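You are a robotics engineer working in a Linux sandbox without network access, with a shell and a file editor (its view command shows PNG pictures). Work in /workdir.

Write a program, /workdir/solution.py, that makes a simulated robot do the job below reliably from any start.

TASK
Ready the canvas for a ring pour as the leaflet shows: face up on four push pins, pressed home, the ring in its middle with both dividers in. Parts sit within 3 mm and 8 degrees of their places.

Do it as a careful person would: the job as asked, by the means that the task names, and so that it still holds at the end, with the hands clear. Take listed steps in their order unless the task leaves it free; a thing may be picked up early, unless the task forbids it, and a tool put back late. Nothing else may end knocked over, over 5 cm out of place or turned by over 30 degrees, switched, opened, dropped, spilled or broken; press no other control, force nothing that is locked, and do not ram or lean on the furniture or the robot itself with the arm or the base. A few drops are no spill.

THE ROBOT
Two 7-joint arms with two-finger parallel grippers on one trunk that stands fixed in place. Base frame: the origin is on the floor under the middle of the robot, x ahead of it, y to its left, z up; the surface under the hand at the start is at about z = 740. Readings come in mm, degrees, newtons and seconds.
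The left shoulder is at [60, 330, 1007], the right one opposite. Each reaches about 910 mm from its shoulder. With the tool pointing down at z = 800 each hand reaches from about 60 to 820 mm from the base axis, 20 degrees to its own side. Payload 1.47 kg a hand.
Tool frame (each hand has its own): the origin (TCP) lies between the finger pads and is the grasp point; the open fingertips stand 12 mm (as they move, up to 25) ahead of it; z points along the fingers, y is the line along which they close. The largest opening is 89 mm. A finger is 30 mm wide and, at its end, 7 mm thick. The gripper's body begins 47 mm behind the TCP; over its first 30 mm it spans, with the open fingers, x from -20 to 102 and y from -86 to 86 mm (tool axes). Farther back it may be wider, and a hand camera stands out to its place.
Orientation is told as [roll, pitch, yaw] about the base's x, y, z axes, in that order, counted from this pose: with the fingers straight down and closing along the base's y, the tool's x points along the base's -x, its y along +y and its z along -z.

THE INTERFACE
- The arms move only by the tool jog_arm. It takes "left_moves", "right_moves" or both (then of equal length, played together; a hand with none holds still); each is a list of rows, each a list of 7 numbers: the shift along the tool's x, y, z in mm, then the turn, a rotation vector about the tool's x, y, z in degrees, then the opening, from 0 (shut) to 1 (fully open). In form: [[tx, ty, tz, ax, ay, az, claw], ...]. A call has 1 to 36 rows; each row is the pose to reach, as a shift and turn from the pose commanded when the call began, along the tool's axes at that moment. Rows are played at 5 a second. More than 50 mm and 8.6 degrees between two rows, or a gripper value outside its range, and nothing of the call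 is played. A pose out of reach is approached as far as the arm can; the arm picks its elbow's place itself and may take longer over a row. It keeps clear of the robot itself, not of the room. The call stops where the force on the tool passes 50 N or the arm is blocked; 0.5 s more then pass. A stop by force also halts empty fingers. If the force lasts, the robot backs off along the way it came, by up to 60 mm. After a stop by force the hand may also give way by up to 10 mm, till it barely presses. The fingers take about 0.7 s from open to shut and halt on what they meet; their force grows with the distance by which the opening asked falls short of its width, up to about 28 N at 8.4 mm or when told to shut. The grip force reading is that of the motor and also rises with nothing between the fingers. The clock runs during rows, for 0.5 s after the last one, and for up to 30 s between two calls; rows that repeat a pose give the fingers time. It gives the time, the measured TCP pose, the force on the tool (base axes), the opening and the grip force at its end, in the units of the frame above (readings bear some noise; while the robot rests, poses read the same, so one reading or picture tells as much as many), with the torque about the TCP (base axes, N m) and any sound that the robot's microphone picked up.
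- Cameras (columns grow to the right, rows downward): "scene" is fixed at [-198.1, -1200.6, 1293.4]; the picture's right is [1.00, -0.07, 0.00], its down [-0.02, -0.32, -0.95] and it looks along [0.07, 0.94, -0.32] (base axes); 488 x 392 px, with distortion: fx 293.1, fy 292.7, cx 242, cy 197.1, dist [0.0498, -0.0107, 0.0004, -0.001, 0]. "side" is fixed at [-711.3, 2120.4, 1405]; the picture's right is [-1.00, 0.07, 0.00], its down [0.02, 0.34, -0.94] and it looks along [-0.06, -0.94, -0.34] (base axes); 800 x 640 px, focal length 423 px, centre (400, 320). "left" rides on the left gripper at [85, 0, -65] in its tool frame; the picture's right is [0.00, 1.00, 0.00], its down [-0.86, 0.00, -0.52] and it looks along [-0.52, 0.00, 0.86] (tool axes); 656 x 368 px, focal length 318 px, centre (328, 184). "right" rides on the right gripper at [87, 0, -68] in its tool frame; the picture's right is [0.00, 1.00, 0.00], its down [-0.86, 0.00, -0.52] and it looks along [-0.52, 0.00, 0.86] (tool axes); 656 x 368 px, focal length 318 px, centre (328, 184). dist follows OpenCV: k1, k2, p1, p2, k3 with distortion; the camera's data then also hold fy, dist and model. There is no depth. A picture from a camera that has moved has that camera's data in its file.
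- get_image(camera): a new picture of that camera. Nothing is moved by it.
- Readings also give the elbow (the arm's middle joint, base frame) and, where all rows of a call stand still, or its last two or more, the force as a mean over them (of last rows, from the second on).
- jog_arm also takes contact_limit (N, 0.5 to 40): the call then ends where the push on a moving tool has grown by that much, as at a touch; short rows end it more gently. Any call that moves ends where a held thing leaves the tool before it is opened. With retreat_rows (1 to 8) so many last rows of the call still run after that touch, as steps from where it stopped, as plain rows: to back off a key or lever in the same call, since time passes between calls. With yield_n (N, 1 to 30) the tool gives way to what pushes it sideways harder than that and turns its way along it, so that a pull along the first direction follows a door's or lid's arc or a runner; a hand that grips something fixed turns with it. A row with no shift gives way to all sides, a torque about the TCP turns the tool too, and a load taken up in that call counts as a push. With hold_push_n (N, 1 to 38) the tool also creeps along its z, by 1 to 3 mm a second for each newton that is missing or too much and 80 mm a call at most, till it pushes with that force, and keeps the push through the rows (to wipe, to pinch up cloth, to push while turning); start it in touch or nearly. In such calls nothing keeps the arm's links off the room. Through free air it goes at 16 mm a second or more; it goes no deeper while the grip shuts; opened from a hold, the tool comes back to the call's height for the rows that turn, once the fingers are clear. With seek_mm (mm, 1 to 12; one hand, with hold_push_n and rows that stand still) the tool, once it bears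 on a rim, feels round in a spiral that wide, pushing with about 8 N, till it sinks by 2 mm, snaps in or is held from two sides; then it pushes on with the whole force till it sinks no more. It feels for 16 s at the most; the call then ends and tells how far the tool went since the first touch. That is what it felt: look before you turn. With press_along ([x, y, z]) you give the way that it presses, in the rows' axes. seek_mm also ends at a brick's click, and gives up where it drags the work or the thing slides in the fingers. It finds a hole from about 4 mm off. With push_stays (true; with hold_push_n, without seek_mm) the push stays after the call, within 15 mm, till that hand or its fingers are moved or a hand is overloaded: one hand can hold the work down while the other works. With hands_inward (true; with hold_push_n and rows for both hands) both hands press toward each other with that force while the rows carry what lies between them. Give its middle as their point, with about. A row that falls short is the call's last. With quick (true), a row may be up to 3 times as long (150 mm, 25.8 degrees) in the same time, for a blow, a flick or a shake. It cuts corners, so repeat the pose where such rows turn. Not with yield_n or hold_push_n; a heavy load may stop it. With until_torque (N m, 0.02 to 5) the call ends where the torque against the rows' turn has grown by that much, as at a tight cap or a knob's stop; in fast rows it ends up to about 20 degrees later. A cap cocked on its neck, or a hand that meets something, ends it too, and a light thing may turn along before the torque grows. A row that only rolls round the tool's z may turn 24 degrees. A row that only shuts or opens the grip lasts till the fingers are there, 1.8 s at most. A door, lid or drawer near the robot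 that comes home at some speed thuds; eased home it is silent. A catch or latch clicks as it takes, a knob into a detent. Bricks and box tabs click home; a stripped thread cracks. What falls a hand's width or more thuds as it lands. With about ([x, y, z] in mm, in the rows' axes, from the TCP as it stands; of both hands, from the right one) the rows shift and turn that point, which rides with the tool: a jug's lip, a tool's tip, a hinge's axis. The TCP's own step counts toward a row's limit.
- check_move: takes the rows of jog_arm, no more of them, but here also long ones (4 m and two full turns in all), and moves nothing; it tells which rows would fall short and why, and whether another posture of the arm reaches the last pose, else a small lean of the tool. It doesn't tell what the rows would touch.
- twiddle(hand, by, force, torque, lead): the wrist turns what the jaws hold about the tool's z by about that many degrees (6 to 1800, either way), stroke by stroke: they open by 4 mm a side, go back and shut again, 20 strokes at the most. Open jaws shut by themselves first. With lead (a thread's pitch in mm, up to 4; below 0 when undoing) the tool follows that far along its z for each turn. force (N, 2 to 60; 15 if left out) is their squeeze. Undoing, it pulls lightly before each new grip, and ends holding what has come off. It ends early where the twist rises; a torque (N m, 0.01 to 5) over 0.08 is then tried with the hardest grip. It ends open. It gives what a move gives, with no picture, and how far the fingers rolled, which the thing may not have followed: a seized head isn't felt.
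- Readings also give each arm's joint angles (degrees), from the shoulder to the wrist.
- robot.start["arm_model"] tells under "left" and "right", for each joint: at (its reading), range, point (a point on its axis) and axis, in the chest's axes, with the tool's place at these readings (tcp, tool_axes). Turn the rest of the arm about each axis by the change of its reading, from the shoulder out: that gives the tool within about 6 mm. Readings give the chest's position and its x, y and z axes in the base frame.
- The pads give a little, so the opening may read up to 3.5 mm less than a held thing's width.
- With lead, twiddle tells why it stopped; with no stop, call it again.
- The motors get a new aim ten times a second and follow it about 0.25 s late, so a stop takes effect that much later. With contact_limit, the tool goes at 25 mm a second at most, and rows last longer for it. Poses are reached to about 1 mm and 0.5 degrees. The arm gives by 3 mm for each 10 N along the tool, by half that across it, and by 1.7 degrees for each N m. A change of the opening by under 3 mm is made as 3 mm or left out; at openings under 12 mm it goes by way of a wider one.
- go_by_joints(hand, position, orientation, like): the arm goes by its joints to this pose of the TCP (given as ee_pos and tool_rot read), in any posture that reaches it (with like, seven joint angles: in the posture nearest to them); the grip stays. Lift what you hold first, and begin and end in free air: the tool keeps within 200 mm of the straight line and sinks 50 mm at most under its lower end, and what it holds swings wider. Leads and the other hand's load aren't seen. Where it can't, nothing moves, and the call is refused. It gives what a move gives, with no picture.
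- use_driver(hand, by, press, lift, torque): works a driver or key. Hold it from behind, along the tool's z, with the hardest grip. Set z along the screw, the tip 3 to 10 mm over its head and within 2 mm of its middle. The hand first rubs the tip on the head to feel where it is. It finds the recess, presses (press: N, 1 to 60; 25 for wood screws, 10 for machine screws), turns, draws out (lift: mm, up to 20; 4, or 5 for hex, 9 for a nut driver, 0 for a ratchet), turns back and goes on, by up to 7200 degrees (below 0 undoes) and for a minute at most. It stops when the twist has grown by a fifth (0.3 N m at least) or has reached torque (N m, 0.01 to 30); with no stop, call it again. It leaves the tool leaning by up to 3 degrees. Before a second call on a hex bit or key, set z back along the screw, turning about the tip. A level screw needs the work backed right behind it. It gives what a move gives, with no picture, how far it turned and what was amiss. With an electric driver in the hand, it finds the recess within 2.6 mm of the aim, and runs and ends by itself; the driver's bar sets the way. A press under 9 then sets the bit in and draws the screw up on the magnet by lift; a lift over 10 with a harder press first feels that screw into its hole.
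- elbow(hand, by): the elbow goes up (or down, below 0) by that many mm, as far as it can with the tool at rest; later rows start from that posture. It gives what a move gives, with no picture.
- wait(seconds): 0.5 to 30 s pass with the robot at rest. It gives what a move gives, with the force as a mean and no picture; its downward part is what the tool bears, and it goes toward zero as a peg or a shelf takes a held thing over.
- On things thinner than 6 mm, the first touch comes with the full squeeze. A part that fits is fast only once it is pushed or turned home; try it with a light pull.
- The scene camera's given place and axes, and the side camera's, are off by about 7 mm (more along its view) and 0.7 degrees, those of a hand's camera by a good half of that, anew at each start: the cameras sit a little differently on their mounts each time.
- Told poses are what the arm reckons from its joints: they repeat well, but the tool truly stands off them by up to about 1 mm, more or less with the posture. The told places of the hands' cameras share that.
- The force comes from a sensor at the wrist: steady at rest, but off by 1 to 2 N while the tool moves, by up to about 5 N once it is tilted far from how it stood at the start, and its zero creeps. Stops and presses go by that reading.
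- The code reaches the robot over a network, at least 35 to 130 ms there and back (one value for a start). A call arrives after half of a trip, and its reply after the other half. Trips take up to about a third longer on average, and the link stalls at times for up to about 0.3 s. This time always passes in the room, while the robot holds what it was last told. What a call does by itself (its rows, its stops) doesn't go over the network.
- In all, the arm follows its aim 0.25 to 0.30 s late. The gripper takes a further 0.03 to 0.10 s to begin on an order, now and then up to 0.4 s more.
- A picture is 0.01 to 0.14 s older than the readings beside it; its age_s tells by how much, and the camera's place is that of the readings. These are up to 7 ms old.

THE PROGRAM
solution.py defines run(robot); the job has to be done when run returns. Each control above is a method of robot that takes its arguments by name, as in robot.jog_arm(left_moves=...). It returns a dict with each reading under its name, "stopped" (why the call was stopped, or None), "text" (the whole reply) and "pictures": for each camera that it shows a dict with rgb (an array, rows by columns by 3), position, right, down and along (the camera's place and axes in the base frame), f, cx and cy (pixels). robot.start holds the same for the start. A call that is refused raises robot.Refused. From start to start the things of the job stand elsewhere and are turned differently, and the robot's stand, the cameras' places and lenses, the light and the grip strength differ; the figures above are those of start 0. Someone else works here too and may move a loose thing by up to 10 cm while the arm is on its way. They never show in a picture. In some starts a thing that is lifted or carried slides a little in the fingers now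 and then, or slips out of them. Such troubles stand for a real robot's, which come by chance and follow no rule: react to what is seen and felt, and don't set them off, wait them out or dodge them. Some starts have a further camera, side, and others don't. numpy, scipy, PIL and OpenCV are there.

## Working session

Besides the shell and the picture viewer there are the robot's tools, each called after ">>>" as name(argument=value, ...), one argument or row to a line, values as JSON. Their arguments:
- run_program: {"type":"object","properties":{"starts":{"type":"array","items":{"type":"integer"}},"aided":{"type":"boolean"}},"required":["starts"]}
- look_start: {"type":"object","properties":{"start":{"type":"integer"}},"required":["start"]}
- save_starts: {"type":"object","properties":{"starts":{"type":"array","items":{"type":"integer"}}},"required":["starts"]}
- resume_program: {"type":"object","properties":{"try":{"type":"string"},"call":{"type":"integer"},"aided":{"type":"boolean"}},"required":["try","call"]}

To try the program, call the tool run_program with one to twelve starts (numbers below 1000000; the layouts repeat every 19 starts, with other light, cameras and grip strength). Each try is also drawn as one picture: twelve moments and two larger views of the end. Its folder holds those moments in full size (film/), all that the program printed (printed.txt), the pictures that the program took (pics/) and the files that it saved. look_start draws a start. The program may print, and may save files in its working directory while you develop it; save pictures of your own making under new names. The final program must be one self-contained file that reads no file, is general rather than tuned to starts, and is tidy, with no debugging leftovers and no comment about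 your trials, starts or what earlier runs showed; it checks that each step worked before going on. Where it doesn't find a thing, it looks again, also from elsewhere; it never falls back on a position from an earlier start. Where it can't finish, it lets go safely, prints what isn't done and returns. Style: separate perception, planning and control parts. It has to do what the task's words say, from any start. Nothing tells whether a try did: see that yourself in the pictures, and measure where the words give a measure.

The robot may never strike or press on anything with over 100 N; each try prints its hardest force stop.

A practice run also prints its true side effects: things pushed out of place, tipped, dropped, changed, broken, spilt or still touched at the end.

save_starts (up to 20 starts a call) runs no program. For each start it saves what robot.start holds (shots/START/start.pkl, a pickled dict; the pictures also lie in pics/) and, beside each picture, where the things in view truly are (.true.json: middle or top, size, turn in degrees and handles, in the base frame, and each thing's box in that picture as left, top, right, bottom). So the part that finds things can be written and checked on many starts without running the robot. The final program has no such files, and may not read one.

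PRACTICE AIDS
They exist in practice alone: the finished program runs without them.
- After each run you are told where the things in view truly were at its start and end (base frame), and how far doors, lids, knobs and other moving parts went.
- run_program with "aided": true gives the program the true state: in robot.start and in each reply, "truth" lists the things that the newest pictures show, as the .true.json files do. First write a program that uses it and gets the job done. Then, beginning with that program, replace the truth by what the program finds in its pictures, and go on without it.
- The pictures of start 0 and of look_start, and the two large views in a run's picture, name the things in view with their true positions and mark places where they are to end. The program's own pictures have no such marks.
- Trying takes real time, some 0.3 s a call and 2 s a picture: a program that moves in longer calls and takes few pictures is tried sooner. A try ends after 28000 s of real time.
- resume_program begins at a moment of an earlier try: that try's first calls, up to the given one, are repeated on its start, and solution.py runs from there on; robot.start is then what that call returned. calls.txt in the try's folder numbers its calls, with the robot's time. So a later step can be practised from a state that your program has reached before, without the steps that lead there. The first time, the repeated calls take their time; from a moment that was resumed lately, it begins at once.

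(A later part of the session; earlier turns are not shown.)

```bash
cd /workdir && wc -l src/*.py && cat src/a_const.py && cat src/g_arm.py
```

```text
    28 src/a_const.py
    17 src/a_head.py
    75 src/b_geom.py
   275 src/c_vision.py
   441 src/d_parts.py
    96 src/e_kin.py
   285 src/f_plan.py
   249 src/g_arm.py
   842 src/h_job.py
    12 src/i_run.py
    65 src/z_trace.py
  2385 total
# The things of the job
TABLE_Z, BOARD_Z = 740.0, 746.0
BOARD_HALF = np.array([167.5, 380.0])
BLOCK_HALF, BLOCK_HEIGHT = 42.0, 12.0
BLOCK_ON_BOARD = 230.0                      # how far the wooden block stands left of the board's middle
CANVAS_HALF, CANVAS_HEIGHT = 101.6, 18.0
WOOD_HALF, WELL_HALF, HOLE_HALF = 92.6, 73.5, 86.3
CLOTH = 1.5
PIN_PROFILE = np.array([[-20.5, 7.95], [-17.6, 7.95], [-15.2, 5.7],    # (place on the axis, radius), head first
                        [-4.0, 6.0], [-1.55, 9.45], [1.55, 9.45]])
PIN_HEAD, (PIN_SEAT, PIN_RADIUS), PIN_TIP = PIN_PROFILE[0, 0], PIN_PROFILE[-1], 11.55
PIN_LENGTH = PIN_SEAT - PIN_HEAD            # what stands out of the frame
RING_RADIUS, RING_BORE, RING_HEIGHT = 28.9, 26.1, 46.0
RIB_HALF, RIB_SPAN = 4.0, (22.0, 25.0)        # the ribs to each side of a groove, at the ring's top
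DIVIDER_HALF, DIVIDER_HEIGHT, DIVIDER_THICKNESS = 25.5, 60.0, 2.4
DIVIDER_TOP = 61.6                          # how high it stands over the canvas when it is in
DIVIDER_TURNS = {"pink": -90.0, "teal": 0.0}    # the way that each runs across the canvas
STAND_HALF, STAND_HEIGHT = (35.5, 16.0), 16.0

# The grippers
FULL_OPENING = 89.0
PAD_HALF = 15.0
FINGER_REACH = np.array([[0, 19, 30, 45, 60, 70, 89], [24.5, 25.3, 25.1, 23.7, 21.2, 18.8, 12.5]])
CAMERA_PLACE = np.array([86.0, 0.0, -66.5])
CAMERA_SIGHT = np.array([-0.517, 0.0, 0.856])
TRAVEL_Z = 880.0


# ======================================================================================
# Control: an arm
# ======================================================================================

class Arm:
    """One arm: moves to poses given in the base frame, and keeps its latest readings."""

    MAX_ROWS = 36
    HOME = (np.zeros(3), np.eye(3))

    def __init__(self, robot, name):
        self.robot, self.name = robot, name
        self.side = 1.0 if name == "left" else -1.0
        self.kinematics = Kinematics(robot.start, name)
        self.reply = robot.start
        self.other = None            # the other arm
        self.mount = Mount()
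        self.offset = np.zeros(3)    # where this arm reckons things to be, less where they are
        self.load = None             # the part in the fingers, in the tool frame
        self.gripped = 0.0           # its width
        self.opening = min(self.width, FULL_OPENING)
        self.aim = self.pose         # the pose last commanded
        self.snapped = False         # whether a snap has been heard

    def reading(self, key):
        return np.array(self.reply[f"{self.name}_{key}"], float)

    @property
    def position(self):
        return self.reading("ee_pos") - self.offset

    @property
    def axes(self):
        roll, pitch, yaw = self.reading("tool_rot")
        return tool_axes(yaw, pitch, roll)

    @property
    def pose(self):
        return self.position, self.axes

    @property
    def joints(self):
        return self.reading("joint angles")

    @property
    def force(self):
        return self.reading("ft_force")

    @property
    def width(self):
        return float(self.reading("grip_width"))

    @property
    def holds(self):
        return self.load is not None and self.width > (self.opening + self.gripped) / 2

    @property
    def held(self):
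        return self.load.carried(self.HOME, self.pose)

    def take(self, part):
        self.load, self.gripped = part.carried(self.pose, self.HOME), self.width

    def correct(self, error):
        """Takes into account that the arm reckons things to be further by that much than they are."""
        self.offset, self.aim = self.offset + error, (self.aim[0] - error, self.aim[1])

    def pose_for(self, centre, axes):
        """The tool pose that gives the held part this pose."""
        tool = axes @ self.load.axes.T
        return centre - tool @ self.load.centre, tool

    def steered(self, position, axes):
        """The aim that brings the tool to a pose, given how it lags behind its present aim."""
        return position + self.aim[0] - self.position, self.aim[1] @ self.axes.T @ axes

    def listen(self, reply):
        self.reply = self.other.reply = reply
        self.snapped |= "snap" in reply["text"].partition("heard")[2]

    def play(self, poses, **options):
        """Runs through poses, one a row; a third entry of a pose is its opening. Tells if it was stopped."""
        while poses:
            origin, axes = self.aim
            rows = []
            for pose in poses[:self.MAX_ROWS]:
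                spin = rotvec(axes.T @ pose[1])
                if np.linalg.norm(spin) > 150:
                    break
                if len(pose) > 2:
                    self.opening = pose[2]
                claw = float(np.clip(self.opening / FULL_OPENING, 0, 1))
                rows.append([float(v) for v in (*(axes.T @ (pose[0] - origin)), *spin, claw)])
            self.listen(self.robot.jog_arm(**{f"{self.name}_moves": rows}, **options))
            trace(self, rows, options)
            stopped = self.reply["stopped"]
            if stopped and "left the tool" in stopped:
                loser = self.other if f"{self.other.name} hand" in stopped else self
                if loser.load is not None:
                    loser.load, self.aim = None, self.pose
                    raise Miss(f"what the {loser.name} hand held has slipped out")
            if stopped:
                self.aim = (self.position, axes) if "contact_limit" in options else self.pose
                return True
            self.aim, poses = tuple(poses[len(rows) - 1][:2]), poses[len(rows):]
        return False

    def follow(self, poses):
        """Runs through poses in free air."""
        if self.play(poses):
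            raise Miss(f"the {self.name} hand was stopped on its way")
        if np.linalg.norm(self.position - self.aim[0]) > 12 or np.linalg.norm(rotvec(self.axes.T @ self.aim[1])) > 5:
            self.aim = self.pose
            raise Miss(f"the {self.name} hand didn't reach its aim")

    def route(self, position, axes, speed, spin):
        """The rows to a pose, turning the wrist the way round that its range allows."""
        goal = (np.asarray(position, float), axes)
        swing, twist = swing_and_twist(self.aim[1], axes)
        laps = 0
        if abs(twist) > 5 and min(gap(self.other.position, end) for end in (self.aim[0], goal[0])) > 280:
            short, long = (abs(self.kinematics.follow(path_between(self.aim, goal, 12, n), self.joints)[0][6])
                           for n in (0, -np.sign(twist)))
            laps = -np.sign(twist) if short > 160 and long < short else 0
        angle = np.hypot(np.linalg.norm(swing), twist + 360 * laps)
        seconds = max(np.linalg.norm(goal[0] - self.aim[0]) / speed, angle / spin)
        return path_between(self.aim, goal, max(1, int(np.ceil(seconds * 5))), laps, ease=True)

    def move(self, position, axes=None, opening=None, speed=145.0, spin=25.0):
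        """A move through free air; speed in mm/s, spin in degrees/s."""
        if opening is not None:
            self.opening = opening
        self.follow(self.route(position, self.aim[1] if axes is None else axes, speed, spin))

    def shift(self, by, **options):
        self.move(self.aim[0] + by, **options)

    def rise(self, z=TRAVEL_Z, speed=100.0):
        if self.aim[0][2] < z - 1:
            self.move(self.kinematics.drawn_in(at_height(self.aim[0], z), self.aim[1]), speed=speed)

    def travel(self, position, axes, height=TRAVEL_Z, **options):
        """Goes up to a safe height, across, and down to a pose."""
        self.rise(height)
        if position[2] < height - 3:
            self.move(at_height(position, height), axes, **options)
        self.move(position, axes, **options)

    def approach(self, position, axes, way, stages=(14.0, 6.0, 0.0)):
        """Comes up to a pose along a direction in stages, each of which makes good the last one's error."""
        for distance in stages:
            self.move(*self.steered(position - distance * way, axes), speed=60.0)

    def settle(self, position, axes):
        """Corrects the tool's pose again and again, until it is very near to the given one."""
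        for _ in range(5):
            if np.linalg.norm(self.position - position) < 0.45:
                break
            aim, aim_axes = self.steered(position, axes)
            self.follow([(0.3 * self.aim[0] + 0.7 * aim, aim_axes)] * 2)

    def touch(self, by, limit, speed=10.0):
        """Goes along a shift until the push has grown by limit. Tells whether it touched."""
        count = max(1, int(np.ceil(np.linalg.norm(by) / speed * 5)))
        return self.play(path_between(self.aim, (self.aim[0] + by, self.aim[1]), count), contact_limit=limit)

    def descend(self, grip, distance):
        """Brings the open fingers up to a grip, feeling their way for the last of that distance."""
        position, axes = grip.pose
        self.opening = grip.opening
        self.approach(position - distance * axes[:, 2], axes, axes[:, 2], (8.0, 0.0))
        self.touch(position - self.position, 4.0, speed=15.0)
        if (position - self.position) @ axes[:, 2] > grip.play:
            raise Fumble("a finger came down on something")

    def drag(self, spot, by, axes, opening, push):
        """Sets the fingertips on a spot of a thing and slides it along."""
        self.travel(spot + (finger_reach(opening) + 35) * EZ, axes, height=950, opening=opening)
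        if not self.touch(-55 * EZ, 2.0, speed=15.0):
            raise Miss("there was nothing to slide")
        self.play([self.aim] * 3 + self.route(self.aim[0] + by, axes, 25.0, 12.0), hold_push_n=push)
        self.aim = self.pose
        self.shift(45 * EZ, speed=60.0)

    def bear_down(self, position, axes, step):
        """One step down, which keeps the tool over a pose although the arm gives sideways under load."""
        aim, aim_axes = self.steered(position, axes)
        aim = at_height(0.2 * self.aim[0] + 0.8 * aim, self.aim[0][2] - step)
        if self.position[2] - self.aim[0][2] > 2.0:
            aim += 0.25 * step * level(self.kinematics.points[0] - position)
        if self.play([(aim, path_between(self.aim, (aim, aim_axes), 4)[2][1])] * 2):
            raise Miss(f"the {self.name} hand was stopped as it pushed")

    def unload(self):
        """Takes the push off the tool, which stays where it is."""
        self.play(path_between(self.aim, self.pose, 6))

    def grip(self, opening):
        """Opens or shuts the fingers."""
        self.opening = opening
        if self.play([self.aim] * 4):
            self.play([self.aim] * 4)

    def grips(self, width):
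        return max(width - 5.0, (self.opening + width) / 2) < self.width < width + 2.0

    def close_on(self, part, width, name, opening=0.0):
        """Shuts the fingers on a part, which they push into their middle."""
        self.grip(opening)
        if not self.grips(width):
            raise Fumble(f"the fingers missed {name}")
        closing = self.axes[:, 1]
        self.take(part.placed(part.centre - closing * ((part.middle - self.position) @ closing)))

    def release(self, opening):
        self.load = None
        self.grip(opening)

    def rest(self, seconds=0.5):
        """Waits, and gives the mean force on the tool."""
        self.listen(self.robot.wait(seconds=seconds))
        trace(self, [], {"rest": seconds})
        return self.force

    def unwind(self, position, axes):
        """Goes to a high pose in the elbow-up posture, whatever posture the arm has now."""
        like = self.kinematics.natural(position, axes)
        if like is None or np.abs(self.kinematics.follow(path_between(self.aim, (position, axes), 12), self.joints)[0] - like).max() < 35:
            return self.move(position, axes)
        self.rise(position[2] - 60)
        angles = Rotation.from_matrix(axes @ TOOL_DOWN).as_euler("xyz", degrees=True)
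        with suppress(self.robot.Refused):
            self.listen(self.robot.go_by_joints(hand=self.name, position=(position + self.offset).tolist(),
                                                orientation=angles.tolist(), like=like.tolist()))
            trace(self, [], {"unwind": np.round(like)})
            self.aim = self.pose
        self.move(position, axes)

    def view(self):
        """A picture from the hand's camera, once the arm has come to rest."""
        self.rest()
        picture = self.robot.get_image(camera=self.name)["pictures"][self.name]
        return View(picture, self.mount, self.offset, box_corners(self.pose, gripper_boxes(self.width)[[0, 1, 2, 4, 5, 6]]))

    def look(self, position, axes):
        self.move(position, axes)
        return self.view()
```

```bash
cd /workdir && sed -n 1,420p src/h_job.py
```

```text
# ======================================================================================
# Control: both arms, and looking with them
# ======================================================================================

class Cell:
    """The two arms and what they know of the scene."""

    def __init__(self, robot):
        self.left, self.right = self.arms = Arm(robot, "left"), Arm(robot, "right")
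        self.left.other, self.right.other = self.right, self.left
        self.scene = None

    def park(self, arm, centre=None):
        """Takes an arm out of the other one's way."""
        centre = self.scene.board.centre if centre is None else centre
        if arm.side * (arm.position[1] - centre[1]) < 400 or arm.position[2] < 1000:
            arm.rise(950)
            arm.unwind(np.array([380.0, centre[1] + arm.side * 430, 1060.0]), tool_axes(180, 10))

    def overview(self, arm, centre, aside):
        """A picture from straight above a place to the arm's own side of centre."""
        arm.rise(950)
        arm.opening = FULL_OPENING
        arm.unwind(*camera_pose([max(centre[0] + 20, 440), centre[1] + arm.side * aside, BOARD_Z], 430, tool_axes(180, 31)))
        return arm.view()

    def overviews(self, arm, asides=(170, 290, 50, -120)):
        """Pictures of the board from above, from one place after another."""
        self.park(arm.other)
        for aside in asides:
            yield self.overview(arm, self.scene.board.centre, aside)

    def close_views(self, arm, target, distance, pitch, count=2):
        self.park(arm.other)
        arm.rise(950 if self.scene.face_up else TRAVEL_Z)
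        arm.opening = FULL_OPENING
        return [arm.look(*pose) for pose in plan_views(arm.kinematics, self.scene, target, distance, pitch, count)]

    def nearer_arm(self, place):
        return self.left if place[1] > 0 else self.right

    def track_frame(self, views):
        """Brings the place of the face-down canvas up to date. Tells whether the views show it."""
        scene = self.scene
        square, share = fit_square(views, scene.canvas, frame_edges, (10, 4, 3))
        if share < 0.12:
            score, rough = spot_frame(views[0])
            if score < 0.65:
                return False
            rough.yaw = scene.canvas.yaw + wrap(rough.yaw - scene.canvas.yaw, 90)
            square, share = fit_square(views, rough, frame_edges, (10, 4, 3))
        log("frame", square.centre, square.yaw, share)
        if share >= 0.12:
            scene.canvas = square
        return share >= 0.12

    def find_canvas(self):
        """Finds the canvas, whichever way up it lies. Tells whether it lies flat."""
        scene, guesses = self.scene, []
        for view in self.overviews(self.right, (0, 120, -100)):
            for face_up, spot, edges in ((False, spot_frame, frame_edges), (True, spot_face, face_edges)):
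                score, rough = spot(view)
                square, share = fit_square([view], rough, edges, (8, 4, 3))
                log("canvas", face_up, score, square.centre, square.yaw, share)
                if score > 0.65 and share > 0.5:
                    scene.canvas, scene.face_up = square, face_up
                    return True
                guesses.append((score - 0.15 * face_up, rough, face_up))
        score, rough, face_up = max(guesses, key=lambda guess: guess[0])
        if score < 0.5:
            raise Miss("the canvas wasn't found")
        scene.canvas, scene.face_up = rough, face_up
        return False

    def track_ring(self, views, names=()):
        """Brings the ring's place and turn up to date, and gives those of the named dividers that are in it."""
        old = self.scene.ring
        ring = old.triangulate(views, 8, firm=(2, *Ring.UPRIGHT))
        log("ring", ring.centre, round(ring.support, 2), ring.groove_yaw(views))
        if ring.support < 0.4:
            raise Miss("the ring is no longer where it was seen")
        ring.centre[2] = self.scene.floor(ring.centre) + RING_HEIGHT
        plates = list(filter(None, (spot_fitted(views, name, ring, self.scene.canvas) for name in names)))
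        if plates:
            yaw = bearing(plates[-1].axes[:, 0])
        else:
            yaw = bearing(old.axes[:, 0]) if self.scene.fitted and not names else ring.groove_yaw(views)
        self.scene.ring = ring.placed(ring.centre, turn(EZ, yaw))
        return [plate.name for plate in plates]

    def inspect(self):
        """Measures the face-up canvas and the ring on it, and sees which dividers are in."""
        scene, arm = self.scene, self.right
        self.park(self.left)
        arm.rise(950)
        arm.opening = FULL_OPENING
        views = [arm.look(*camera_pose(scene.canvas.point(0, 0, 20), distance, tool_axes(yaw, pitch)))
                 for distance, yaw, pitch in ((250, 180, 31), (230, 130, 0))]
        canvas, share = fit_square(views, scene.canvas, face_edges, (8, 4, 3))
        log("face", canvas.centre, canvas.yaw, share)
        if share < 0.5:
            raise Miss("the canvas is no longer where it was seen")
        scene.canvas = canvas
        scene.fitted, scene.checked = self.track_ring(views, DIVIDER_TURNS), True

    def confirm(self, arm, part, name):
        """A last look at a part from just above it, before the fingers go down."""
        score, seen = part.match(arm.view(), 12)
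        log("last look", score, seen.centre - part.centre)
        if score < 0.45 or np.linalg.norm(seen.centre - part.centre) > 4.0:
            raise Miss(f"{name} has been moved")

    def measure_held(self, arm, views):
        """Measures anew how a part sits in the fingers, in which it may have slid or turned."""
        part = arm.held
        best = part.triangulate(views, 8)
        for angle in (-12, 12, -25, 25, -40, 40):
            if best.support > 0.6:
                break
            spin = turn(arm.axes[:, 1], angle)
            turned = part.placed(part.middle + spin @ (part.centre - part.middle), spin @ part.axes)
            best = max(best, turned.triangulate(views, 14), key=lambda fit: fit.support)
        old = arm.load
        if best.support < 0.35:
            log("held? ", best.support)
            raise Miss(f"what the {arm.name} hand holds wasn't seen")
        arm.take(best)
        log("held", arm.name, arm.load.centre, arm.load.axes[:, 2], "change", arm.load.centre - old.centre, rotvec(arm.load.axes @ old.axes.T), round(best.support, 2))

    def carry(self, arm, position, axes, radius):
        """Takes the hand's load to above a pose, low over the things, so that it wouldn't fall far."""
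        points, begin = self.scene.obstacles(), arm.aim
        route, underside = low_route(points, arm.held.middle, position + axes @ arm.load.middle, radius,
                                     BOARD_Z + 2 * PIN_RADIUS)
        height = max(position[2], underside - min((arm.load.surface() @ tool.T)[:, 2].min() for tool in (begin[1], axes)))
        log("carry", len(route), underside, height - arm.position[2])
        arm.rise(height, speed=50.0)
        for place in route[:-1]:
            arm.move(at_height(place - begin[1] @ arm.load.middle, height), speed=70.0)
        arm.move(at_height(position, height), axes, speed=70.0)

    def free_hand(self, arm):
        """Opens a hand that holds nothing any longer, and draws it back."""
        arm.unload()
        arm.release(min(arm.width + 12, FULL_OPENING) if arm.opening <= max(arm.width - 1, 0) else arm.width)
        if arm.position[2] < 950:
            arm.shift(-45 * arm.axes[:, 2], speed=60.0)

    def withdraw(self):
        """Lowers whatever is still held until it rests, lets go, and takes both hands clear."""
        for arm in self.arms:
            with suppress(Miss):
                if arm.holds:
                    arm.touch(min(TABLE_Z - arm.position[2], 0) * EZ, 3.0, speed=25.0)
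                    self.free_hand(arm)
            with suppress(Miss):
                self.park(arm, None if self.scene else np.zeros(3))


# ======================================================================================
# Control: the steps of the job
# ======================================================================================

class Step:
    """A step of the job, which is tried anew after a miss."""

    ATTEMPTS = 9
    what = ""

    def __init__(self, cell):
        self.cell, self.left, self.right = cell, cell.left, cell.right
        self.fumbles = 0    # how often running the fingers have missed the thing as it lies

    @property
    def scene(self):
        return self.cell.scene

    def attempt(self):
        raise NotImplementedError

    def set_down(self, arm):
        """Puts what a hand holds in a safe place."""
        raise NotImplementedError

    def recover(self):
        """Leaves both hands empty and clear of the things."""
        self.left.rest(1.0)
        if self.scene:
            self.scene.checked = False
        for arm in sorted(self.cell.arms, key=lambda arm: arm.holds):
            if arm.holds:
                self.cell.park(arm.other)
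                self.set_down(arm)
            else:
                with suppress(Miss):
                    self.cell.free_hand(arm)

    def perform(self):
        """Gives None once the step is done, else why its last attempt failed."""
        reason = None
        for _ in range(self.ATTEMPTS):
            try:
                if reason:
                    self.recover()
                return self.attempt()
            except Exception as trouble:    # a refused call, or a fit that fails on an odd picture, is a miss too
                reason = str(trouble) or repr(trouble)
                self.fumbles = self.fumbles + 1 if isinstance(trouble, Fumble) else 0
                missed(self, trouble)  # DEBUG
        with suppress(Exception):
            self.recover()
        return reason


class Survey(Step):
    """Finds the canvas, measures on it how each hand's camera sits, and finds what stands round it."""

    ATTEMPTS = 3
    what = "finding the things"

    def find_canvas(self):
        for aside in (200, 300, 120):
            views = [self.cell.overview(arm, (420, 0), aside) for arm in self.cell.arms]
            score, rough = max((spot_frame(view) for view in views), key=lambda match: match[0])
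            if score > 0.65:
                return rough
        raise Miss("the canvas wasn't found")

    def calibrate(self, rough):
        """Makes both arms and their cameras agree on where the canvas is, and gives it."""
        arms, pictures, own = self.cell.arms, [], []
        for arm in arms:
            self.cell.park(arm.other, rough.centre)
            views = [arm.look(*camera_pose(rough.centre, 280, tool_axes(yaw * arm.side, pitch, roll * arm.side)))
                     for yaw, pitch, roll in ((40, 10, 0), (100, 0, 0), (180, 28, 0), (270, 10, 0), (180, 20, 25))]
            square, share = fit_square(views, rough, frame_edges, (9, 4, 3), [arm.mount], (1, 1, 1, 1))
            log("calibrated", arm.name, square.centre, square.yaw, share, arm.mount.error)
            if share < 0.7:
                raise Miss("the canvas couldn't be measured")
            arm.mount.gains = white_balance(views, square)
            pictures.append(views)
            own.append(square)
        canvas = Square(at_height((own[0].centre + own[1].centre) / 2, rough.centre[2]), (own[0].yaw + own[1].yaw) / 2)
        if gap(own[0].centre, own[1].centre) > 6:
            raise Miss("the canvas has been moved")
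        for arm, views in zip(arms, pictures):
            square, share = fit_square(views, canvas, frame_edges, (6, 3), [arm.mount], (1, 1, 1, 0))
            log("calibrated", arm.name, square.centre, square.yaw, share, arm.mount.error)
            arm.correct(square.centre - canvas.centre)
        return canvas

    def attempt(self):
        cell = self.cell
        for arm in cell.arms:
            arm.rise(1100)
        canvas = self.calibrate(self.find_canvas())
        pickle.dump([(a.offset,a.mount.error,a.mount.gains) for a in cell.arms]+[canvas.centre,canvas.yaw],open('cal.pkl','wb')) # DEBUG
        cell.park(self.right, canvas.centre)
        for aside in (230, 130, 330):
            view = cell.overview(self.left, canvas.centre, aside)
            score, block = spot_block(view)
            if score > 0.8:
                break
        else:
            raise Miss("the board's block wasn't found")
        cell.scene = scene = Scene(canvas, fit_square([view], block, block_edges)[0])
        log("block", score, scene.block.centre, scene.block.yaw)
        for view in cell.overviews(self.right):
            scene.ring = scene.ring or spot_ring(view, scene.board, BOARD_HALF)
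            for name in DIVIDER_TURNS:
                patch = divider_patch(view, name, scene.board)
                if name not in scene.dividers and patch.any():
                    plate = standing_divider(view, name, scene.board, patch)
                    log(name, plate.centre, plate.support)
                    if plate.support > 0.3:
                        scene.dividers[name] = plate
            if scene.ring and len(scene.dividers) == 2:
                break
        scene.stands = [Square(at_height(plate.centre, BOARD_Z + STAND_HEIGHT), bearing(plate.axes[:, 0]))
                        for plate in scene.dividers.values()]


class SetPin(Step):
    """The left hand picks a pin and passes it to the right one, which presses it into a corner."""

    def __init__(self, cell, corner):
        super().__init__(cell)
        self.corner = corner
        self.what = f"the pin at the {'far' if corner[0] > 0 else 'near'} {'left' if corner[1] > 0 else 'right'} corner"

    @property
    def hole(self):
        return self.scene.hole(self.corner)

    def attempt(self):
        if self.corner in self.scene.filled:
            return
        pin = self.find()
        if pin.axis[2] < -0.8 and gap(pin.along(PIN_TIP), self.hole) < 6:
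            self.push_home(pin)
        else:
            self.fetch(pin)
            self.hand_over()
            self.watch()
            self.insert()
        self.scene.filled.append(self.corner)
        self.right.release(32.0)
        self.right.shift(45 * EZ, speed=60.0)

    def find(self):
        """The loose pin that lies by the hole, else the one that lies most freely, measured from close by."""
        scene = self.scene
        for view in self.cell.overviews(self.left):
            self.cell.track_frame([view])
            spots = spot_pins(view, scene)
            if spots:
                break
        else:
            raise Miss("no loose pin was found")
        log("spots", spots)
        scene.loose = []
        fixed = cKDTree(scene.obstacles()[:, :2])

        def room(spot):
            return min([fixed.query(spot[:2])[0], 40] + [gap(spot, other) - 12 for other in spots if other is not spot])

        return self.study(max(spots, key=lambda spot: (gap(spot, self.hole) < 35, room(spot))))

    def study(self, spot):
        """Measures the pin at a place, and with it its neighbours and the block."""
        scene = self.scene
        views = self.cell.close_views(self.left, spot, 190, 15)
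        if scene.canvas.within(spot, CANVAS_HALF + 20):
            self.cell.track_frame(views)
        near = sorted((place for place in spot_pins(views[0], scene) if gap(place, spot) < 75), key=lambda p: gap(p, spot))
        scene.loose = [measure_loose_pin(views, place, scene.floor(place)) for place in near]
        for pin in scene.loose: log("pin", pin.centre, pin.axis, round(pin.support, 2))
        if not near or scene.loose[0].support < 0.3:
            raise Miss("a pin is no longer where it was seen")
        block, share = fit_square(views, scene.block, block_edges, (5, 3))
        log("block", block.centre, block.yaw, share)
        if share > 0.4:
            scene.block = block
        return scene.loose[0]

    def pick(self, pin, grip):
        """Takes a pin in the left hand, after a last look from just above it."""
        arm = self.left
        position, axes = grip.pose
        arm.travel(position + 40 * EZ, axes, opening=45.0)
        self.cell.confirm(arm, pin, "a pin")
        arm.descend(grip, 22.0)
        arm.grip(0.0)
        if not arm.grips(grip.width) and not arm.grips(2 * PIN_PROFILE[0, 1]):
            raise Fumble("the fingers missed a pin")
        arm.take(pin.placed(pin.centre - axes[:, 1] * ((pin.middle - arm.position) @ axes[:, 1]) * (grip.width < 25)))
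        self.scene.loose.remove(pin)

    def set_down(self, arm):
        """Lays the held pin on a free part of the board, and gives the place."""
        (position, axes), place = laying_pose(arm, self.left, self.scene)
        if arm is self.left and arm.axes[2, 2] < -0.99:
            self.cell.carry(arm, position + 10 * EZ, axes, 45.0)
            arm.move(position + 10 * EZ, axes, speed=60.0)
        else:
            arm.travel(position + 10 * EZ, axes)
        arm.touch(-14 * EZ, 3.0)
        arm.shift(0.5 * EZ)
        arm.release(arm.width + 14)
        arm.rise()
        return place

    def nudge(self, pin):
        """Rolls a pin that can't be measured or gripped a little way out into the open, and gives the place."""
        scene, top = self.scene, pin.middle + PIN_RADIUS * EZ
        inside = scene.canvas.within(top, WELL_HALF)
        way = level((scene.canvas.centre if inside else free_places(scene, top, scene.obstacles(but=[pin]), 0.3)[0]) - top)
        axes = easiest(self.left, [(top, frame(-EZ, sign * way)) for sign in (1, -1)])[1]
        self.left.drag(top + 5 * way, 35 * way, axes, 0.0, 3.0)
        self.fumbles = 0
        return pin.middle + 15 * way

    def fetch(self, pin):
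        """Brings a pin into the left hand, head free; one in a tight spot is first laid elsewhere."""
        arm = self.left
        for _ in range(4):
            points, sure = self.scene.obstacles(but=[pin]), pin.support > 0.55 and self.fumbles < 2
            grip = sure and best_grip(passing_grips(pin), arm.kinematics, points)
            if grip:
                log("passing grip", grip.opening, grip.cost)
                return self.pick(pin, grip)
            grip = sure and best_grip(shifting_grips(pin), arm.kinematics, points, least=0.3)
            if grip:
                log("shifting grip", grip.opening, grip.width, grip.cost, (grip.pose[0] - pin.centre) @ pin.axes)
                self.pick(pin, grip)
            pin = self.study(self.set_down(arm) if grip else self.nudge(pin))
        raise Miss("there is no room to grip a pin")

    def hand_over(self):
        """The right hand takes the pin by its head, low over the hollow of the frame."""
        giver, taker, canvas = self.left, self.right, self.scene.canvas
        giver.take(Pin(giver.held.centre, frame(giver.held.axis, giver.axes[:, 2])))
        self.cell.carry(giver, *giver.pose_for(canvas.centre, frame(EY, -EZ)), 45.0)
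        giver.shift((canvas.centre[2] + 40 - giver.held.centre[2]) * EZ, speed=60.0)
        giver.move(*giver.pose_for(canvas.point(0, 0, 58), frame(SLANT, UNDER)), speed=60.0)
        ahead = finger_reach(2 * PIN_RADIUS)
        taker.travel(giver.held.along(PIN_HEAD - ahead - 25), frame(SLANT, UNDER), height=930, opening=32.0)
        self.cell.measure_held(giver, [giver.view(), taker.view()])
        pin = giver.held
        pads = np.concatenate(box_corners(giver.pose, gripper_boxes(giver.width)[[0, 4]]))
        depth = min(13.0, ((pads - pin.along(PIN_HEAD)) @ pin.axis).min() - 1.5)
        position, axes = pin.along(PIN_HEAD - ahead + depth), frame(pin.axis, UNDER)
        log("depth", depth, clearance((position, axes), 32.0, self.scene.obstacles()))
        if depth < 5.0 or pin.axis @ SLANT < 0.8 or clearance((position, axes), 32.0, self.scene.obstacles()) < 6:
            raise Miss("the pin has slid in the fingers")
        taker.approach(pin.along(PIN_HEAD - ahead - 3), axes, pin.axis, (12.0, 5.0, 0.0))
        taker.touch(position - taker.position, 4.0, speed=15.0)
        taker.grip(0.0)
        if not taker.grips(2 * PIN_PROFILE[0, 1]):
            raise Miss("the right hand missed the pin's head")
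```

```bash
cd /workdir && sed -n 420,842p src/h_job.py; cat src/i_run.py
```

```text
            raise Miss("the right hand missed the pin's head")
        taker.take(Pin(pin.centre, axes))
        giver.release(36.0)
        giver.shift(-50 * giver.axes[:, 2], speed=80.0)

    def over_hole(self, height, aside=(0, 0)):
        """The right hand's pose that has the pin upright, with its tip that high over the hole."""
        return self.right.pose_for(self.hole + [*aside, height + PIN_TIP], frame(-EZ, -EY))

    def measure(self):
        """Measures the frame and the held pin with both cameras. Gives the gap under the pin's flange."""
        arm, hole = self.right, self.hole
        views = [arm.view(), self.left.view()]
        if not self.cell.track_frame(views) or gap(hole, self.hole) > 15:
            raise Miss("the canvas has been moved")
        self.cell.measure_held(arm, views)
        arm.take(Pin(arm.held.centre, frame(arm.held.axis, arm.axes[:, 0])))
        return arm.held.along(PIN_SEAT)[2] - hole[2]

    def press(self, pose):
        """Pushes the pin straight down. Tells whether it went home."""
        arm, surface = self.right, self.scene.canvas.centre[2]
        arm.snapped, zero = False, arm.force[2]
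        for _ in range(26):
            arm.bear_down(*pose, 1.8)
            push, depth = arm.force[2] - zero, surface - arm.held.along(PIN_TIP)[2]
            if arm.snapped or push > 32 or (push > 9 and depth < 2):
                break
        log("pressed", push, depth, arm.snapped)
        arm.unload()
        return arm.snapped or (depth > 8 and self.measure() < 1.5)

    def watch(self):
        self.left.travel(*camera_pose(self.hole + 25 * EZ, 215, tool_axes(-90, -38)), opening=FULL_OPENING)

    def insert(self):
        """Brings the needle into the hole under both cameras' eyes, and presses the pin home."""
        arm = self.right
        arm.move(*self.over_hole(14), speed=60.0)
        for aside in ((0, 0), (0, 0), (1.5, 0), (-1.5, 0), (0, 1.5), (0, -1.5)):
            self.measure()
            if arm.load.axis[2] < 0.85:
                raise Miss("the pin has turned in the fingers")
            arm.approach(*self.over_hole(2.5, aside), -EZ, (7.0, 3.0, 0.0))
            log("tip off", arm.held.along(PIN_TIP) - self.hole)
            if self.press(self.over_hole(0, aside)):
                return
            arm.shift(28 * EZ, speed=30.0)
        raise Miss("the pin didn't go home")

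    def push_home(self, pin):
        """Takes a pin that stands in the hole by its head, and presses it home there."""
        arm, axes, width = self.right, frame(-EZ, -EY), 2 * PIN_PROFILE[0, 1]
        grip = Grip((pin.along(PIN_HEAD) + (finger_reach(width) - 13) * EZ, axes), 32.0, width)
        self.watch()
        arm.travel(grip.pose[0] + 30 * EZ, axes, height=930, opening=grip.opening)
        arm.descend(grip, 18.0)
        arm.close_on(Pin(pin.centre, axes), width, "a pin's head")
        self.scene.loose.remove(pin)
        if not self.press(self.over_hole(0)):
            self.insert()


class TurnCanvas(Step):
    """The right hand lifts the canvas; the left one takes its edge, turns it over and stands it on its pins."""

    what = "turning the canvas face up"

    def lift(self, place):
        scene, arm = self.scene, self.right
        grip = best_grip(bar_grips(scene.canvas), arm.kinematics, scene.obstacles(but=[scene.canvas]))
        if grip is None:
            raise Miss("there is no room to grip the canvas")
        arm.travel(grip.pose[0] + 50 * EZ, grip.pose[1], opening=FULL_OPENING)
        seen = scene.canvas
        if not self.cell.track_frame([arm.view()]) or gap(seen.point(0, -HOLE_HALF), scene.canvas.point(0, -HOLE_HALF)) > 4:
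            raise Miss("the canvas has been moved")
        arm.descend(grip, 22.0)
        arm.grip(0.0)
        if not arm.grips(grip.width):
            raise Miss("the fingers missed the frame")
        arm.take(Body(seen.point(0, 0, -CANVAS_HEIGHT / 2), seen.axes))
        arm.shift(LIFTED_HEIGHT * EZ, speed=40.0)
        arm.move(*arm.pose_for(*turning_path(place)[0]), speed=40.0, spin=12.0)

    def hand_over(self):
        giver, taker = self.right, self.left
        position, axes = edge_grip(giver.held)
        taker.travel(position - 50 * axes[:, 2], axes, height=1000, opening=56.0)
        if taker.touch(50 * axes[:, 2], 5.0, speed=25.0):
            raise Miss("a finger met the canvas's edge")
        taker.grip(0.0)
        if not taker.grips(CANVAS_HEIGHT):
            raise Miss("the left hand missed the canvas's edge")
        taker.take(giver.held)
        giver.release(44.0)
        giver.shift(-60 * giver.axes[:, 2], speed=60.0)
        self.cell.park(giver)

    def stand(self, place):
        arm, poses = self.left, lowering_poses(place)
        position, axes, opening = poses[0]
        arm.move(position, axes, speed=15.0)
        arm.release(opening)
        arm.follow(poses[1:])
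        arm.shift(14 * place.axes[:, 1], speed=15.0)
        arm.shift(-60 * arm.axes[:, 2], speed=50.0)

    def set_down(self, arm):
        """Lowers the canvas onto the board, the way up that it is."""
        place = canvas_place(self.scene)
        if arm.held.axes[2, 2] < 0:
            return self.stand(place)
        arm.move(*arm.pose_for(*turning_pose(place, LIFTED_TILT * (arm is self.left), 0, 20)), speed=40.0, spin=12.0)
        arm.touch(-27 * EZ, 4.0, speed=15.0)
        self.cell.free_hand(arm)

    def straighten(self):
        """Finds the canvas, and draws it back by its frame if it has come to lie askew or far from its place."""
        scene = self.scene
        for _ in range(4):
            flat = self.cell.find_canvas()
            canvas, place = scene.canvas, canvas_place(scene)
            astray = gap(canvas.centre, place.centre) + 0.55 * abs(wrap(canvas.yaw - place.yaw, 90))
            if flat and astray < (40 if scene.face_up else 80):
                return
            back, arm = at_height(place.centre - canvas.centre, 0), self.cell.nearer_arm(canvas.centre)
            way = heading(bearing(back) + wrap(canvas.yaw - bearing(back), 90))
            bar = canvas.centre + HOLE_HALF * way
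            axes = easiest(arm, [(bar, frame(-EZ, sign * way)) for sign in (1, -1)])[1]
            self.cell.park(arm.other)
            arm.drag(bar, back, axes, 30.0, 10.0)
        raise Miss("the canvas doesn't lie flat in its place")

    def attempt(self):
        self.straighten()
        if not self.scene.face_up:
            place = canvas_place(self.scene)
            self.lift(place)
            self.hand_over()
            self.left.follow([self.left.pose_for(*pose) for pose in turning_path(place)])
            self.stand(place)
            self.straighten()
        if not self.scene.face_up:
            raise Miss("the canvas lies face down")


class SetRing(Step):
    """Stands the ring in the middle of the canvas, its grooves square to the edges."""

    what = "standing the ring in the canvas's middle"

    def find(self):
        """Finds the canvas and the ring, which may stand on it or beside it."""
        scene = self.scene
        self.cell.find_canvas()
        for view in self.cell.overviews(self.right):
            ring = spot_ring(view, scene.canvas, CANVAS_HALF - 15) or spot_ring(view, scene.board, BOARD_HALF + 10)
            if ring:
                break
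        else:
            raise Miss("the ring wasn't found")
        scene.ring = ring
        if scene.canvas.within(ring.centre, CANVAS_HALF):
            self.cell.inspect()
        else:
            self.cell.track_ring(self.cell.close_views(self.right, ring.centre, 190, 25))

    def pick(self):
        scene, arm, ring = self.scene, self.right, self.scene.ring
        grip = best_grip(ring_grips(ring), arm.kinematics, scene.obstacles(but=[ring]))
        if grip is None:
            raise Miss("there is no room to grip the ring")
        arm.travel(grip.pose[0] + 60 * EZ, grip.pose[1], height=950, opening=FULL_OPENING)
        self.cell.confirm(arm, ring, "the ring")
        arm.descend(grip, 36.0)
        arm.close_on(ring, grip.width, "the ring")
        scene.ring = None

    def set_down(self, arm):
        """Carries the ring to the middle; one that is on the canvas already is barely lifted."""
        canvas, ring = self.scene.canvas, arm.held
        near = canvas.within(ring.centre, CANVAS_HALF)
        nearest = bearing(ring.axes[:, 0]) + wrap(canvas.yaw - bearing(ring.axes[:, 0]), 90)
        position, axes = easiest(arm, [arm.pose_for(canvas.point(0, 0, RING_HEIGHT), turn(EZ, nearest + angle))
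                                       for angle in ((0,) if near else (0, 90, 180, 270))])
        if not near:
            self.cell.carry(arm, position, axes, RING_RADIUS + 12)
        arm.rise(position[2] + 4, speed=20.0)
        arm.approach(position + 4 * EZ, axes, -EZ, (1.0, 0.0))
        arm.touch(-14 * EZ, 2.0)
        arm.settle(at_height(position, arm.position[2] + 0.8), axes)
        log("ring set", arm.held.centre - canvas.centre, arm.force)
        self.scene.ring = arm.held
        arm.release(2 * RING_RADIUS + 12)
        arm.shift(55 * EZ, speed=60.0)

    def centre(self, tolerance):
        """Sets the ring anew until it is no further than tolerance from its place."""
        if not self.scene.checked:
            self.find()
        for allowed in (tolerance, tolerance, 2.0, 2.3):
            if self.scene.ring_is_centred(allowed):
                return
            self.pick()
            self.set_down(self.right)
            self.cell.inspect()
        if not self.scene.ring_is_centred(2.6):
            raise Miss("the ring didn't come to stand in the middle")

    def attempt(self):
        self.centre(1.3)


class SetDivider(Step):
    """Takes a divider from its stand, or from where it has fallen, and lowers it into the ring's grooves."""

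    ATTEMPTS = 12

    def __init__(self, cell, name):
        super().__init__(cell)
        self.name, self.what = name, f"putting the {name} divider in"
        self.stood = None    # the divider as it was in its stand

    def patches(self, views):
        return [divider_patch(view, self.name, self.scene.board) for view in views]

    def find(self):
        """Measures the divider, wherever it is."""
        scene, arm = self.scene, self.right
        for view in self.cell.overviews(arm, (110, 330, 0, -120)):
            patch = divider_patch(view, self.name, scene.board)
            if patch.any():
                break
        else:
            raise Miss(f"the {self.name} divider wasn't found")
        plate = standing_divider(view, self.name, scene.board, patch)
        if any(gap(plate.centre, stand.centre) < 20 for stand in scene.stands):
            views = [arm.look(*camera_pose(plate.centre, 210, tool_axes(yaw, 0))) for yaw in (130, 230)]
            plate = plate.triangulate(views, 10)
            log("plate", plate.centre, plate.axes[:, 0], plate.axes[:, 2], plate.support, plate.agreement(views, self.patches(views)))
            if plate.support > 0.6 and plate.axes[2, 2] < -0.99 and abs(plate.centre[2] - BOARD_Z - DIVIDER_HEIGHT) < 4:
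                self.stood = scene.dividers[self.name] = plate
                return plate
        return self.study(patch_place(view, patch, scene.floor(patch_place(view, patch, BOARD_Z + 30)) + 15))

    def study(self, spot):
        """Measures the divider that lies or leans at about that place."""
        views = self.cell.close_views(self.cell.nearer_arm(spot), spot, 220, 5, count=3)
        seen = [(view, patch) for view, patch in zip(views, self.patches(views)) if patch.any()]
        if len(seen) < 2:
            raise Miss(f"the {self.name} divider is no longer where it was seen")
        views, patches = zip(*seen)
        middle = meeting_point([view.position for view in views], [patch_place(*pair, spot[2]) for pair in seen], spot)
        self.scene.dividers[self.name] = plate = stray_divider(views, patches, self.name, middle)
        log("stray", plate.bare, plate.middle, plate.face, plate.axes[:, 2], plate.support)
        return plate

    def pick(self, plate, grip):
        """The right hand takes the divider by its faces, and brings it up to the ring."""
        arm, (position, axes) = self.right, grip.pose
        self.cell.park(self.left)
        arm.travel(position - 35 * axes[:, 2], axes, height=930, opening=grip.opening)
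        arm.descend(grip, 18.0)
        arm.close_on(Divider(self.name, plate.centre, arm.axes), grip.width, f"the {self.name} divider")
        del self.scene.dividers[self.name]
        arm.shift(-20 * axes[:, 2], speed=25.0)
        position, axes = self.over_ring(10, "teal")
        if gap(position, arm.position) > 80:
            self.cell.carry(arm, position + 68 * level(arm.position - position), axes, DIVIDER_HALF + 8)

    def pinch(self, arm, plate, grip):
        """Takes a lying divider by its edges, with the fingertips right down on what it lies on."""
        position, axes = grip.pose
        self.cell.park(arm.other)
        arm.travel(position - 30 * axes[:, 2], axes, height=950, opening=grip.opening)
        arm.descend(grip, 12.0)
        arm.touch(8 * axes[:, 2], 2.0, speed=5.0)
        arm.close_on(plate, grip.width, f"the {self.name} divider's edges", grip.width - 4)
        del self.scene.dividers[self.name]
        arm.shift(10 * EZ, speed=15.0)

    def hand_over(self):
        """The right hand takes the divider that the left one has pinched by the faces at its top."""
        giver, taker = self.left, self.right
        place, axes = self.scene.canvas.point(0, 55, 72), frame(UNDER, SLANT)
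        self.cell.carry(giver, at_height(place, BOARD_Z), frame(-EZ, EY), 60.0)
        giver.rise(place[2] + 10, speed=50.0)
        giver.move(place - axes @ giver.load.middle, axes, speed=50.0)
        position, axes = min(divider_grips(giver.held), key=lambda grip: grip.cost).pose
        taker.travel(position - 35 * axes[:, 2], axes, height=950, opening=22.0)
        self.cell.measure_held(giver, [giver.view(), taker.view()])
        plate = giver.held
        if plate.axes[:, 2] @ SLANT < 0.96 or (giver.position - plate.centre) @ SLANT < PAD_HALF + 13:
            raise Miss(f"the {self.name} divider has slid in the fingers")
        grip = min(divider_grips(plate), key=lambda grip: grip.cost)
        taker.descend(grip, 18.0)
        pinched, giver.load = giver.load, None
        try:
            taker.close_on(Divider(self.name, plate.centre, taker.axes), grip.width, f"the {self.name} divider")
        finally:
            giver.load = pinched
        giver.release(2 * DIVIDER_HALF + 16)
        giver.shift(-50 * giver.axes[:, 2], speed=60.0)

    def nudge(self, plate):
        """Slides a divider that can't be gripped downhill, or out into the open, and gives the place."""
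        scene, top = self.scene, plate.middle
        if plate.face[2] < 0.97 and plate.support > 0.4:
            way = level(plate.face)
        elif scene.floor(top) == scene.canvas.centre[2] < top[2]:
            way = level(top - scene.ring.centre)
        else:
            way = level(free_places(scene, top, scene.obstacles(but=[plate]), 0.3)[0] - top)
        arm, across = self.cell.nearer_arm(top), np.cross(EZ, way)
        axes = easiest(arm, [(top, frame(-EZ, sign * across)) for sign in (1, -1)])[1]
        self.cell.park(arm.other)
        arm.drag(top + 10 * way, 30 * way, axes, 0.0, 5.0)
        self.fumbles = 0
        return top + 30 * way

    def fetch(self, plate):
        """Brings the divider into the right hand; one that has fallen is passed to it by the left."""
        for _ in range(4):
            points = np.concatenate([self.scene.obstacles(but=[plate]), self.scene.board.top(BOARD_HALF)])
            sure = plate is self.stood or (plate.support > 0.4 and self.fumbles < 2)
            grip = sure and best_grip(divider_grips(plate), self.right.kinematics, points)
            if grip:
                return self.pick(plate, grip)
            grip = sure and best_grip(pinching_grips(plate), self.left.kinematics, points)
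            if grip:
                self.pinch(self.left, plate, grip)
                return self.hand_over()
            for arm in self.cell.arms:
                grip = sure and best_grip(pinching_grips(plate, (0, 90, 180, 270)), arm.kinematics, points)
                if grip:
                    self.pinch(arm, plate, grip)
                    break
            plate = self.study(self.set_down(arm) if grip else self.nudge(plate))
        raise Miss(f"there is no room to grip the {self.name} divider")

    def set_down(self, arm):
        """Lays a pinched divider on the canvas, and puts one held by its faces back into its stand. Gives the place."""
        scene = self.scene
        if arm.gripped > DIVIDER_HALF:
            position, axes = divider_laying_pose(arm, self.left, scene)
        else:
            free = free_places(scene, scene.board.point(0, -200), scene.obstacles())[0]
            stood = self.stood or Divider(self.name, free + DIVIDER_HEIGHT * EZ, tool_axes(180))
            position, axes = arm.pose_for(stood.centre, stood.axes)
        self.cell.carry(arm, position + 8 * EZ, axes, 60.0)
        arm.approach(position + (8 if arm.gripped > DIVIDER_HALF else 20) * EZ, axes, -EZ, (4.0, 0.0))
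        arm.touch(position - 4 * EZ - arm.position, 3.0)
        place = arm.held.middle
        arm.release(arm.width + 12)
        arm.rise(930)
        return place

    def over_ring(self, height, name=None, aside=0.0):
        """The right hand's pose that has the divider that high over its seat, or over that of the one named."""
        seat = self.scene.divider_seat(name or self.name)
        return self.right.pose_for(seat.world([aside, 0, -height]), seat.axes)

    def measure(self):
        """Shows the divider's face to the left camera, just above the ring, and measures both."""
        arm, watcher = self.right, self.left
        position, axes = self.over_ring(DIVIDER_HEIGHT + 10, "teal")
        arm.rise(position[2], speed=45.0)
        arm.move(position, axes, speed=60.0)
        watcher.travel(*camera_pose(self.scene.ring.centre + 30 * EZ, 235, tool_axes(-90, -38)), height=950, opening=FULL_OPENING)
        views = [arm.view(), watcher.view()]
        self.cell.measure_held(arm, views)
        self.cell.track_ring(views)

    def lower(self, aside):
        """Lowers the divider into the grooves by feel. Tells whether it came down on the canvas."""
        arm, seat = self.right, self.scene.divider_seat(self.name)
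        arm.move(*self.over_ring(DIVIDER_HEIGHT + 10, aside=aside))
        first = (RING_HEIGHT if self.name == "pink" else DIVIDER_HEIGHT) + 2
        arm.approach(*self.over_ring(first, aside=aside), -EZ, (7.0, 3.0, 0.0))
        log("off", (arm.held.world([0, 0, 60]) - seat.centre) @ seat.axes, rotvec(arm.held.axes @ seat.axes.T))
        for height in (RING_HEIGHT + 2, 36, 24, 12, -3):
            position, axes = arm.steered(*self.over_ring(height, aside=aside))
            if arm.touch(position - arm.aim[0], 3.0, speed=15.0) and arm.touch(position - arm.aim[0], 4.0):
                break
        short = arm.held.centre[2] - seat.centre[2]
        log("short", short)
        return short < 10.0

    def attempt(self):
        scene, arm = self.scene, self.right
        plate = self.find()
        if plate is self.stood or (plate.axes[2, 2] < -0.98 and gap(plate.centre, scene.canvas.centre) < 15):
            SetRing(self.cell).centre(2.6)
            if self.name in scene.fitted:
                del scene.dividers[self.name]
                return
        self.fetch(plate)
        for aside in (0.0, 0.0, 1.5, -1.5):
            self.measure()
            if self.lower(aside):
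                break
            arm.rise(935, speed=30.0)
        else:
            raise Miss(f"the {self.name} divider didn't go into its grooves")
        arm.release(16.0)
        arm.shift(40 * EZ, speed=60.0)
        self.cell.inspect()
        if self.name not in scene.fitted:
            raise Miss(f"the {self.name} divider wasn't seen in its grooves")


class CheckRing(SetRing):
    """Sets the ring right if the dividers have shifted it, and makes sure that both are in."""

    what = "checking the ring and its dividers"

    def attempt(self):
        self.centre(1.6)
        if len(self.scene.fitted) < 2:
            raise Miss("a divider isn't in its grooves")




def run(robot):
    cell = Cell(robot)
    steps = [Survey(cell), *(SetPin(cell, corner) for corner in Scene.CORNERS), TurnCanvas(cell), SetRing(cell),
             *(SetDivider(cell, name) for name in DIVIDER_TURNS), CheckRing(cell)]
    for index, step in enumerate(steps):
        reason = step.perform()
        if reason:
            print(f"Stopped, as {reason}. Not done: {'; '.join(rest.what for rest in steps[index:])}.")
            break
    cell.withdraw()
```

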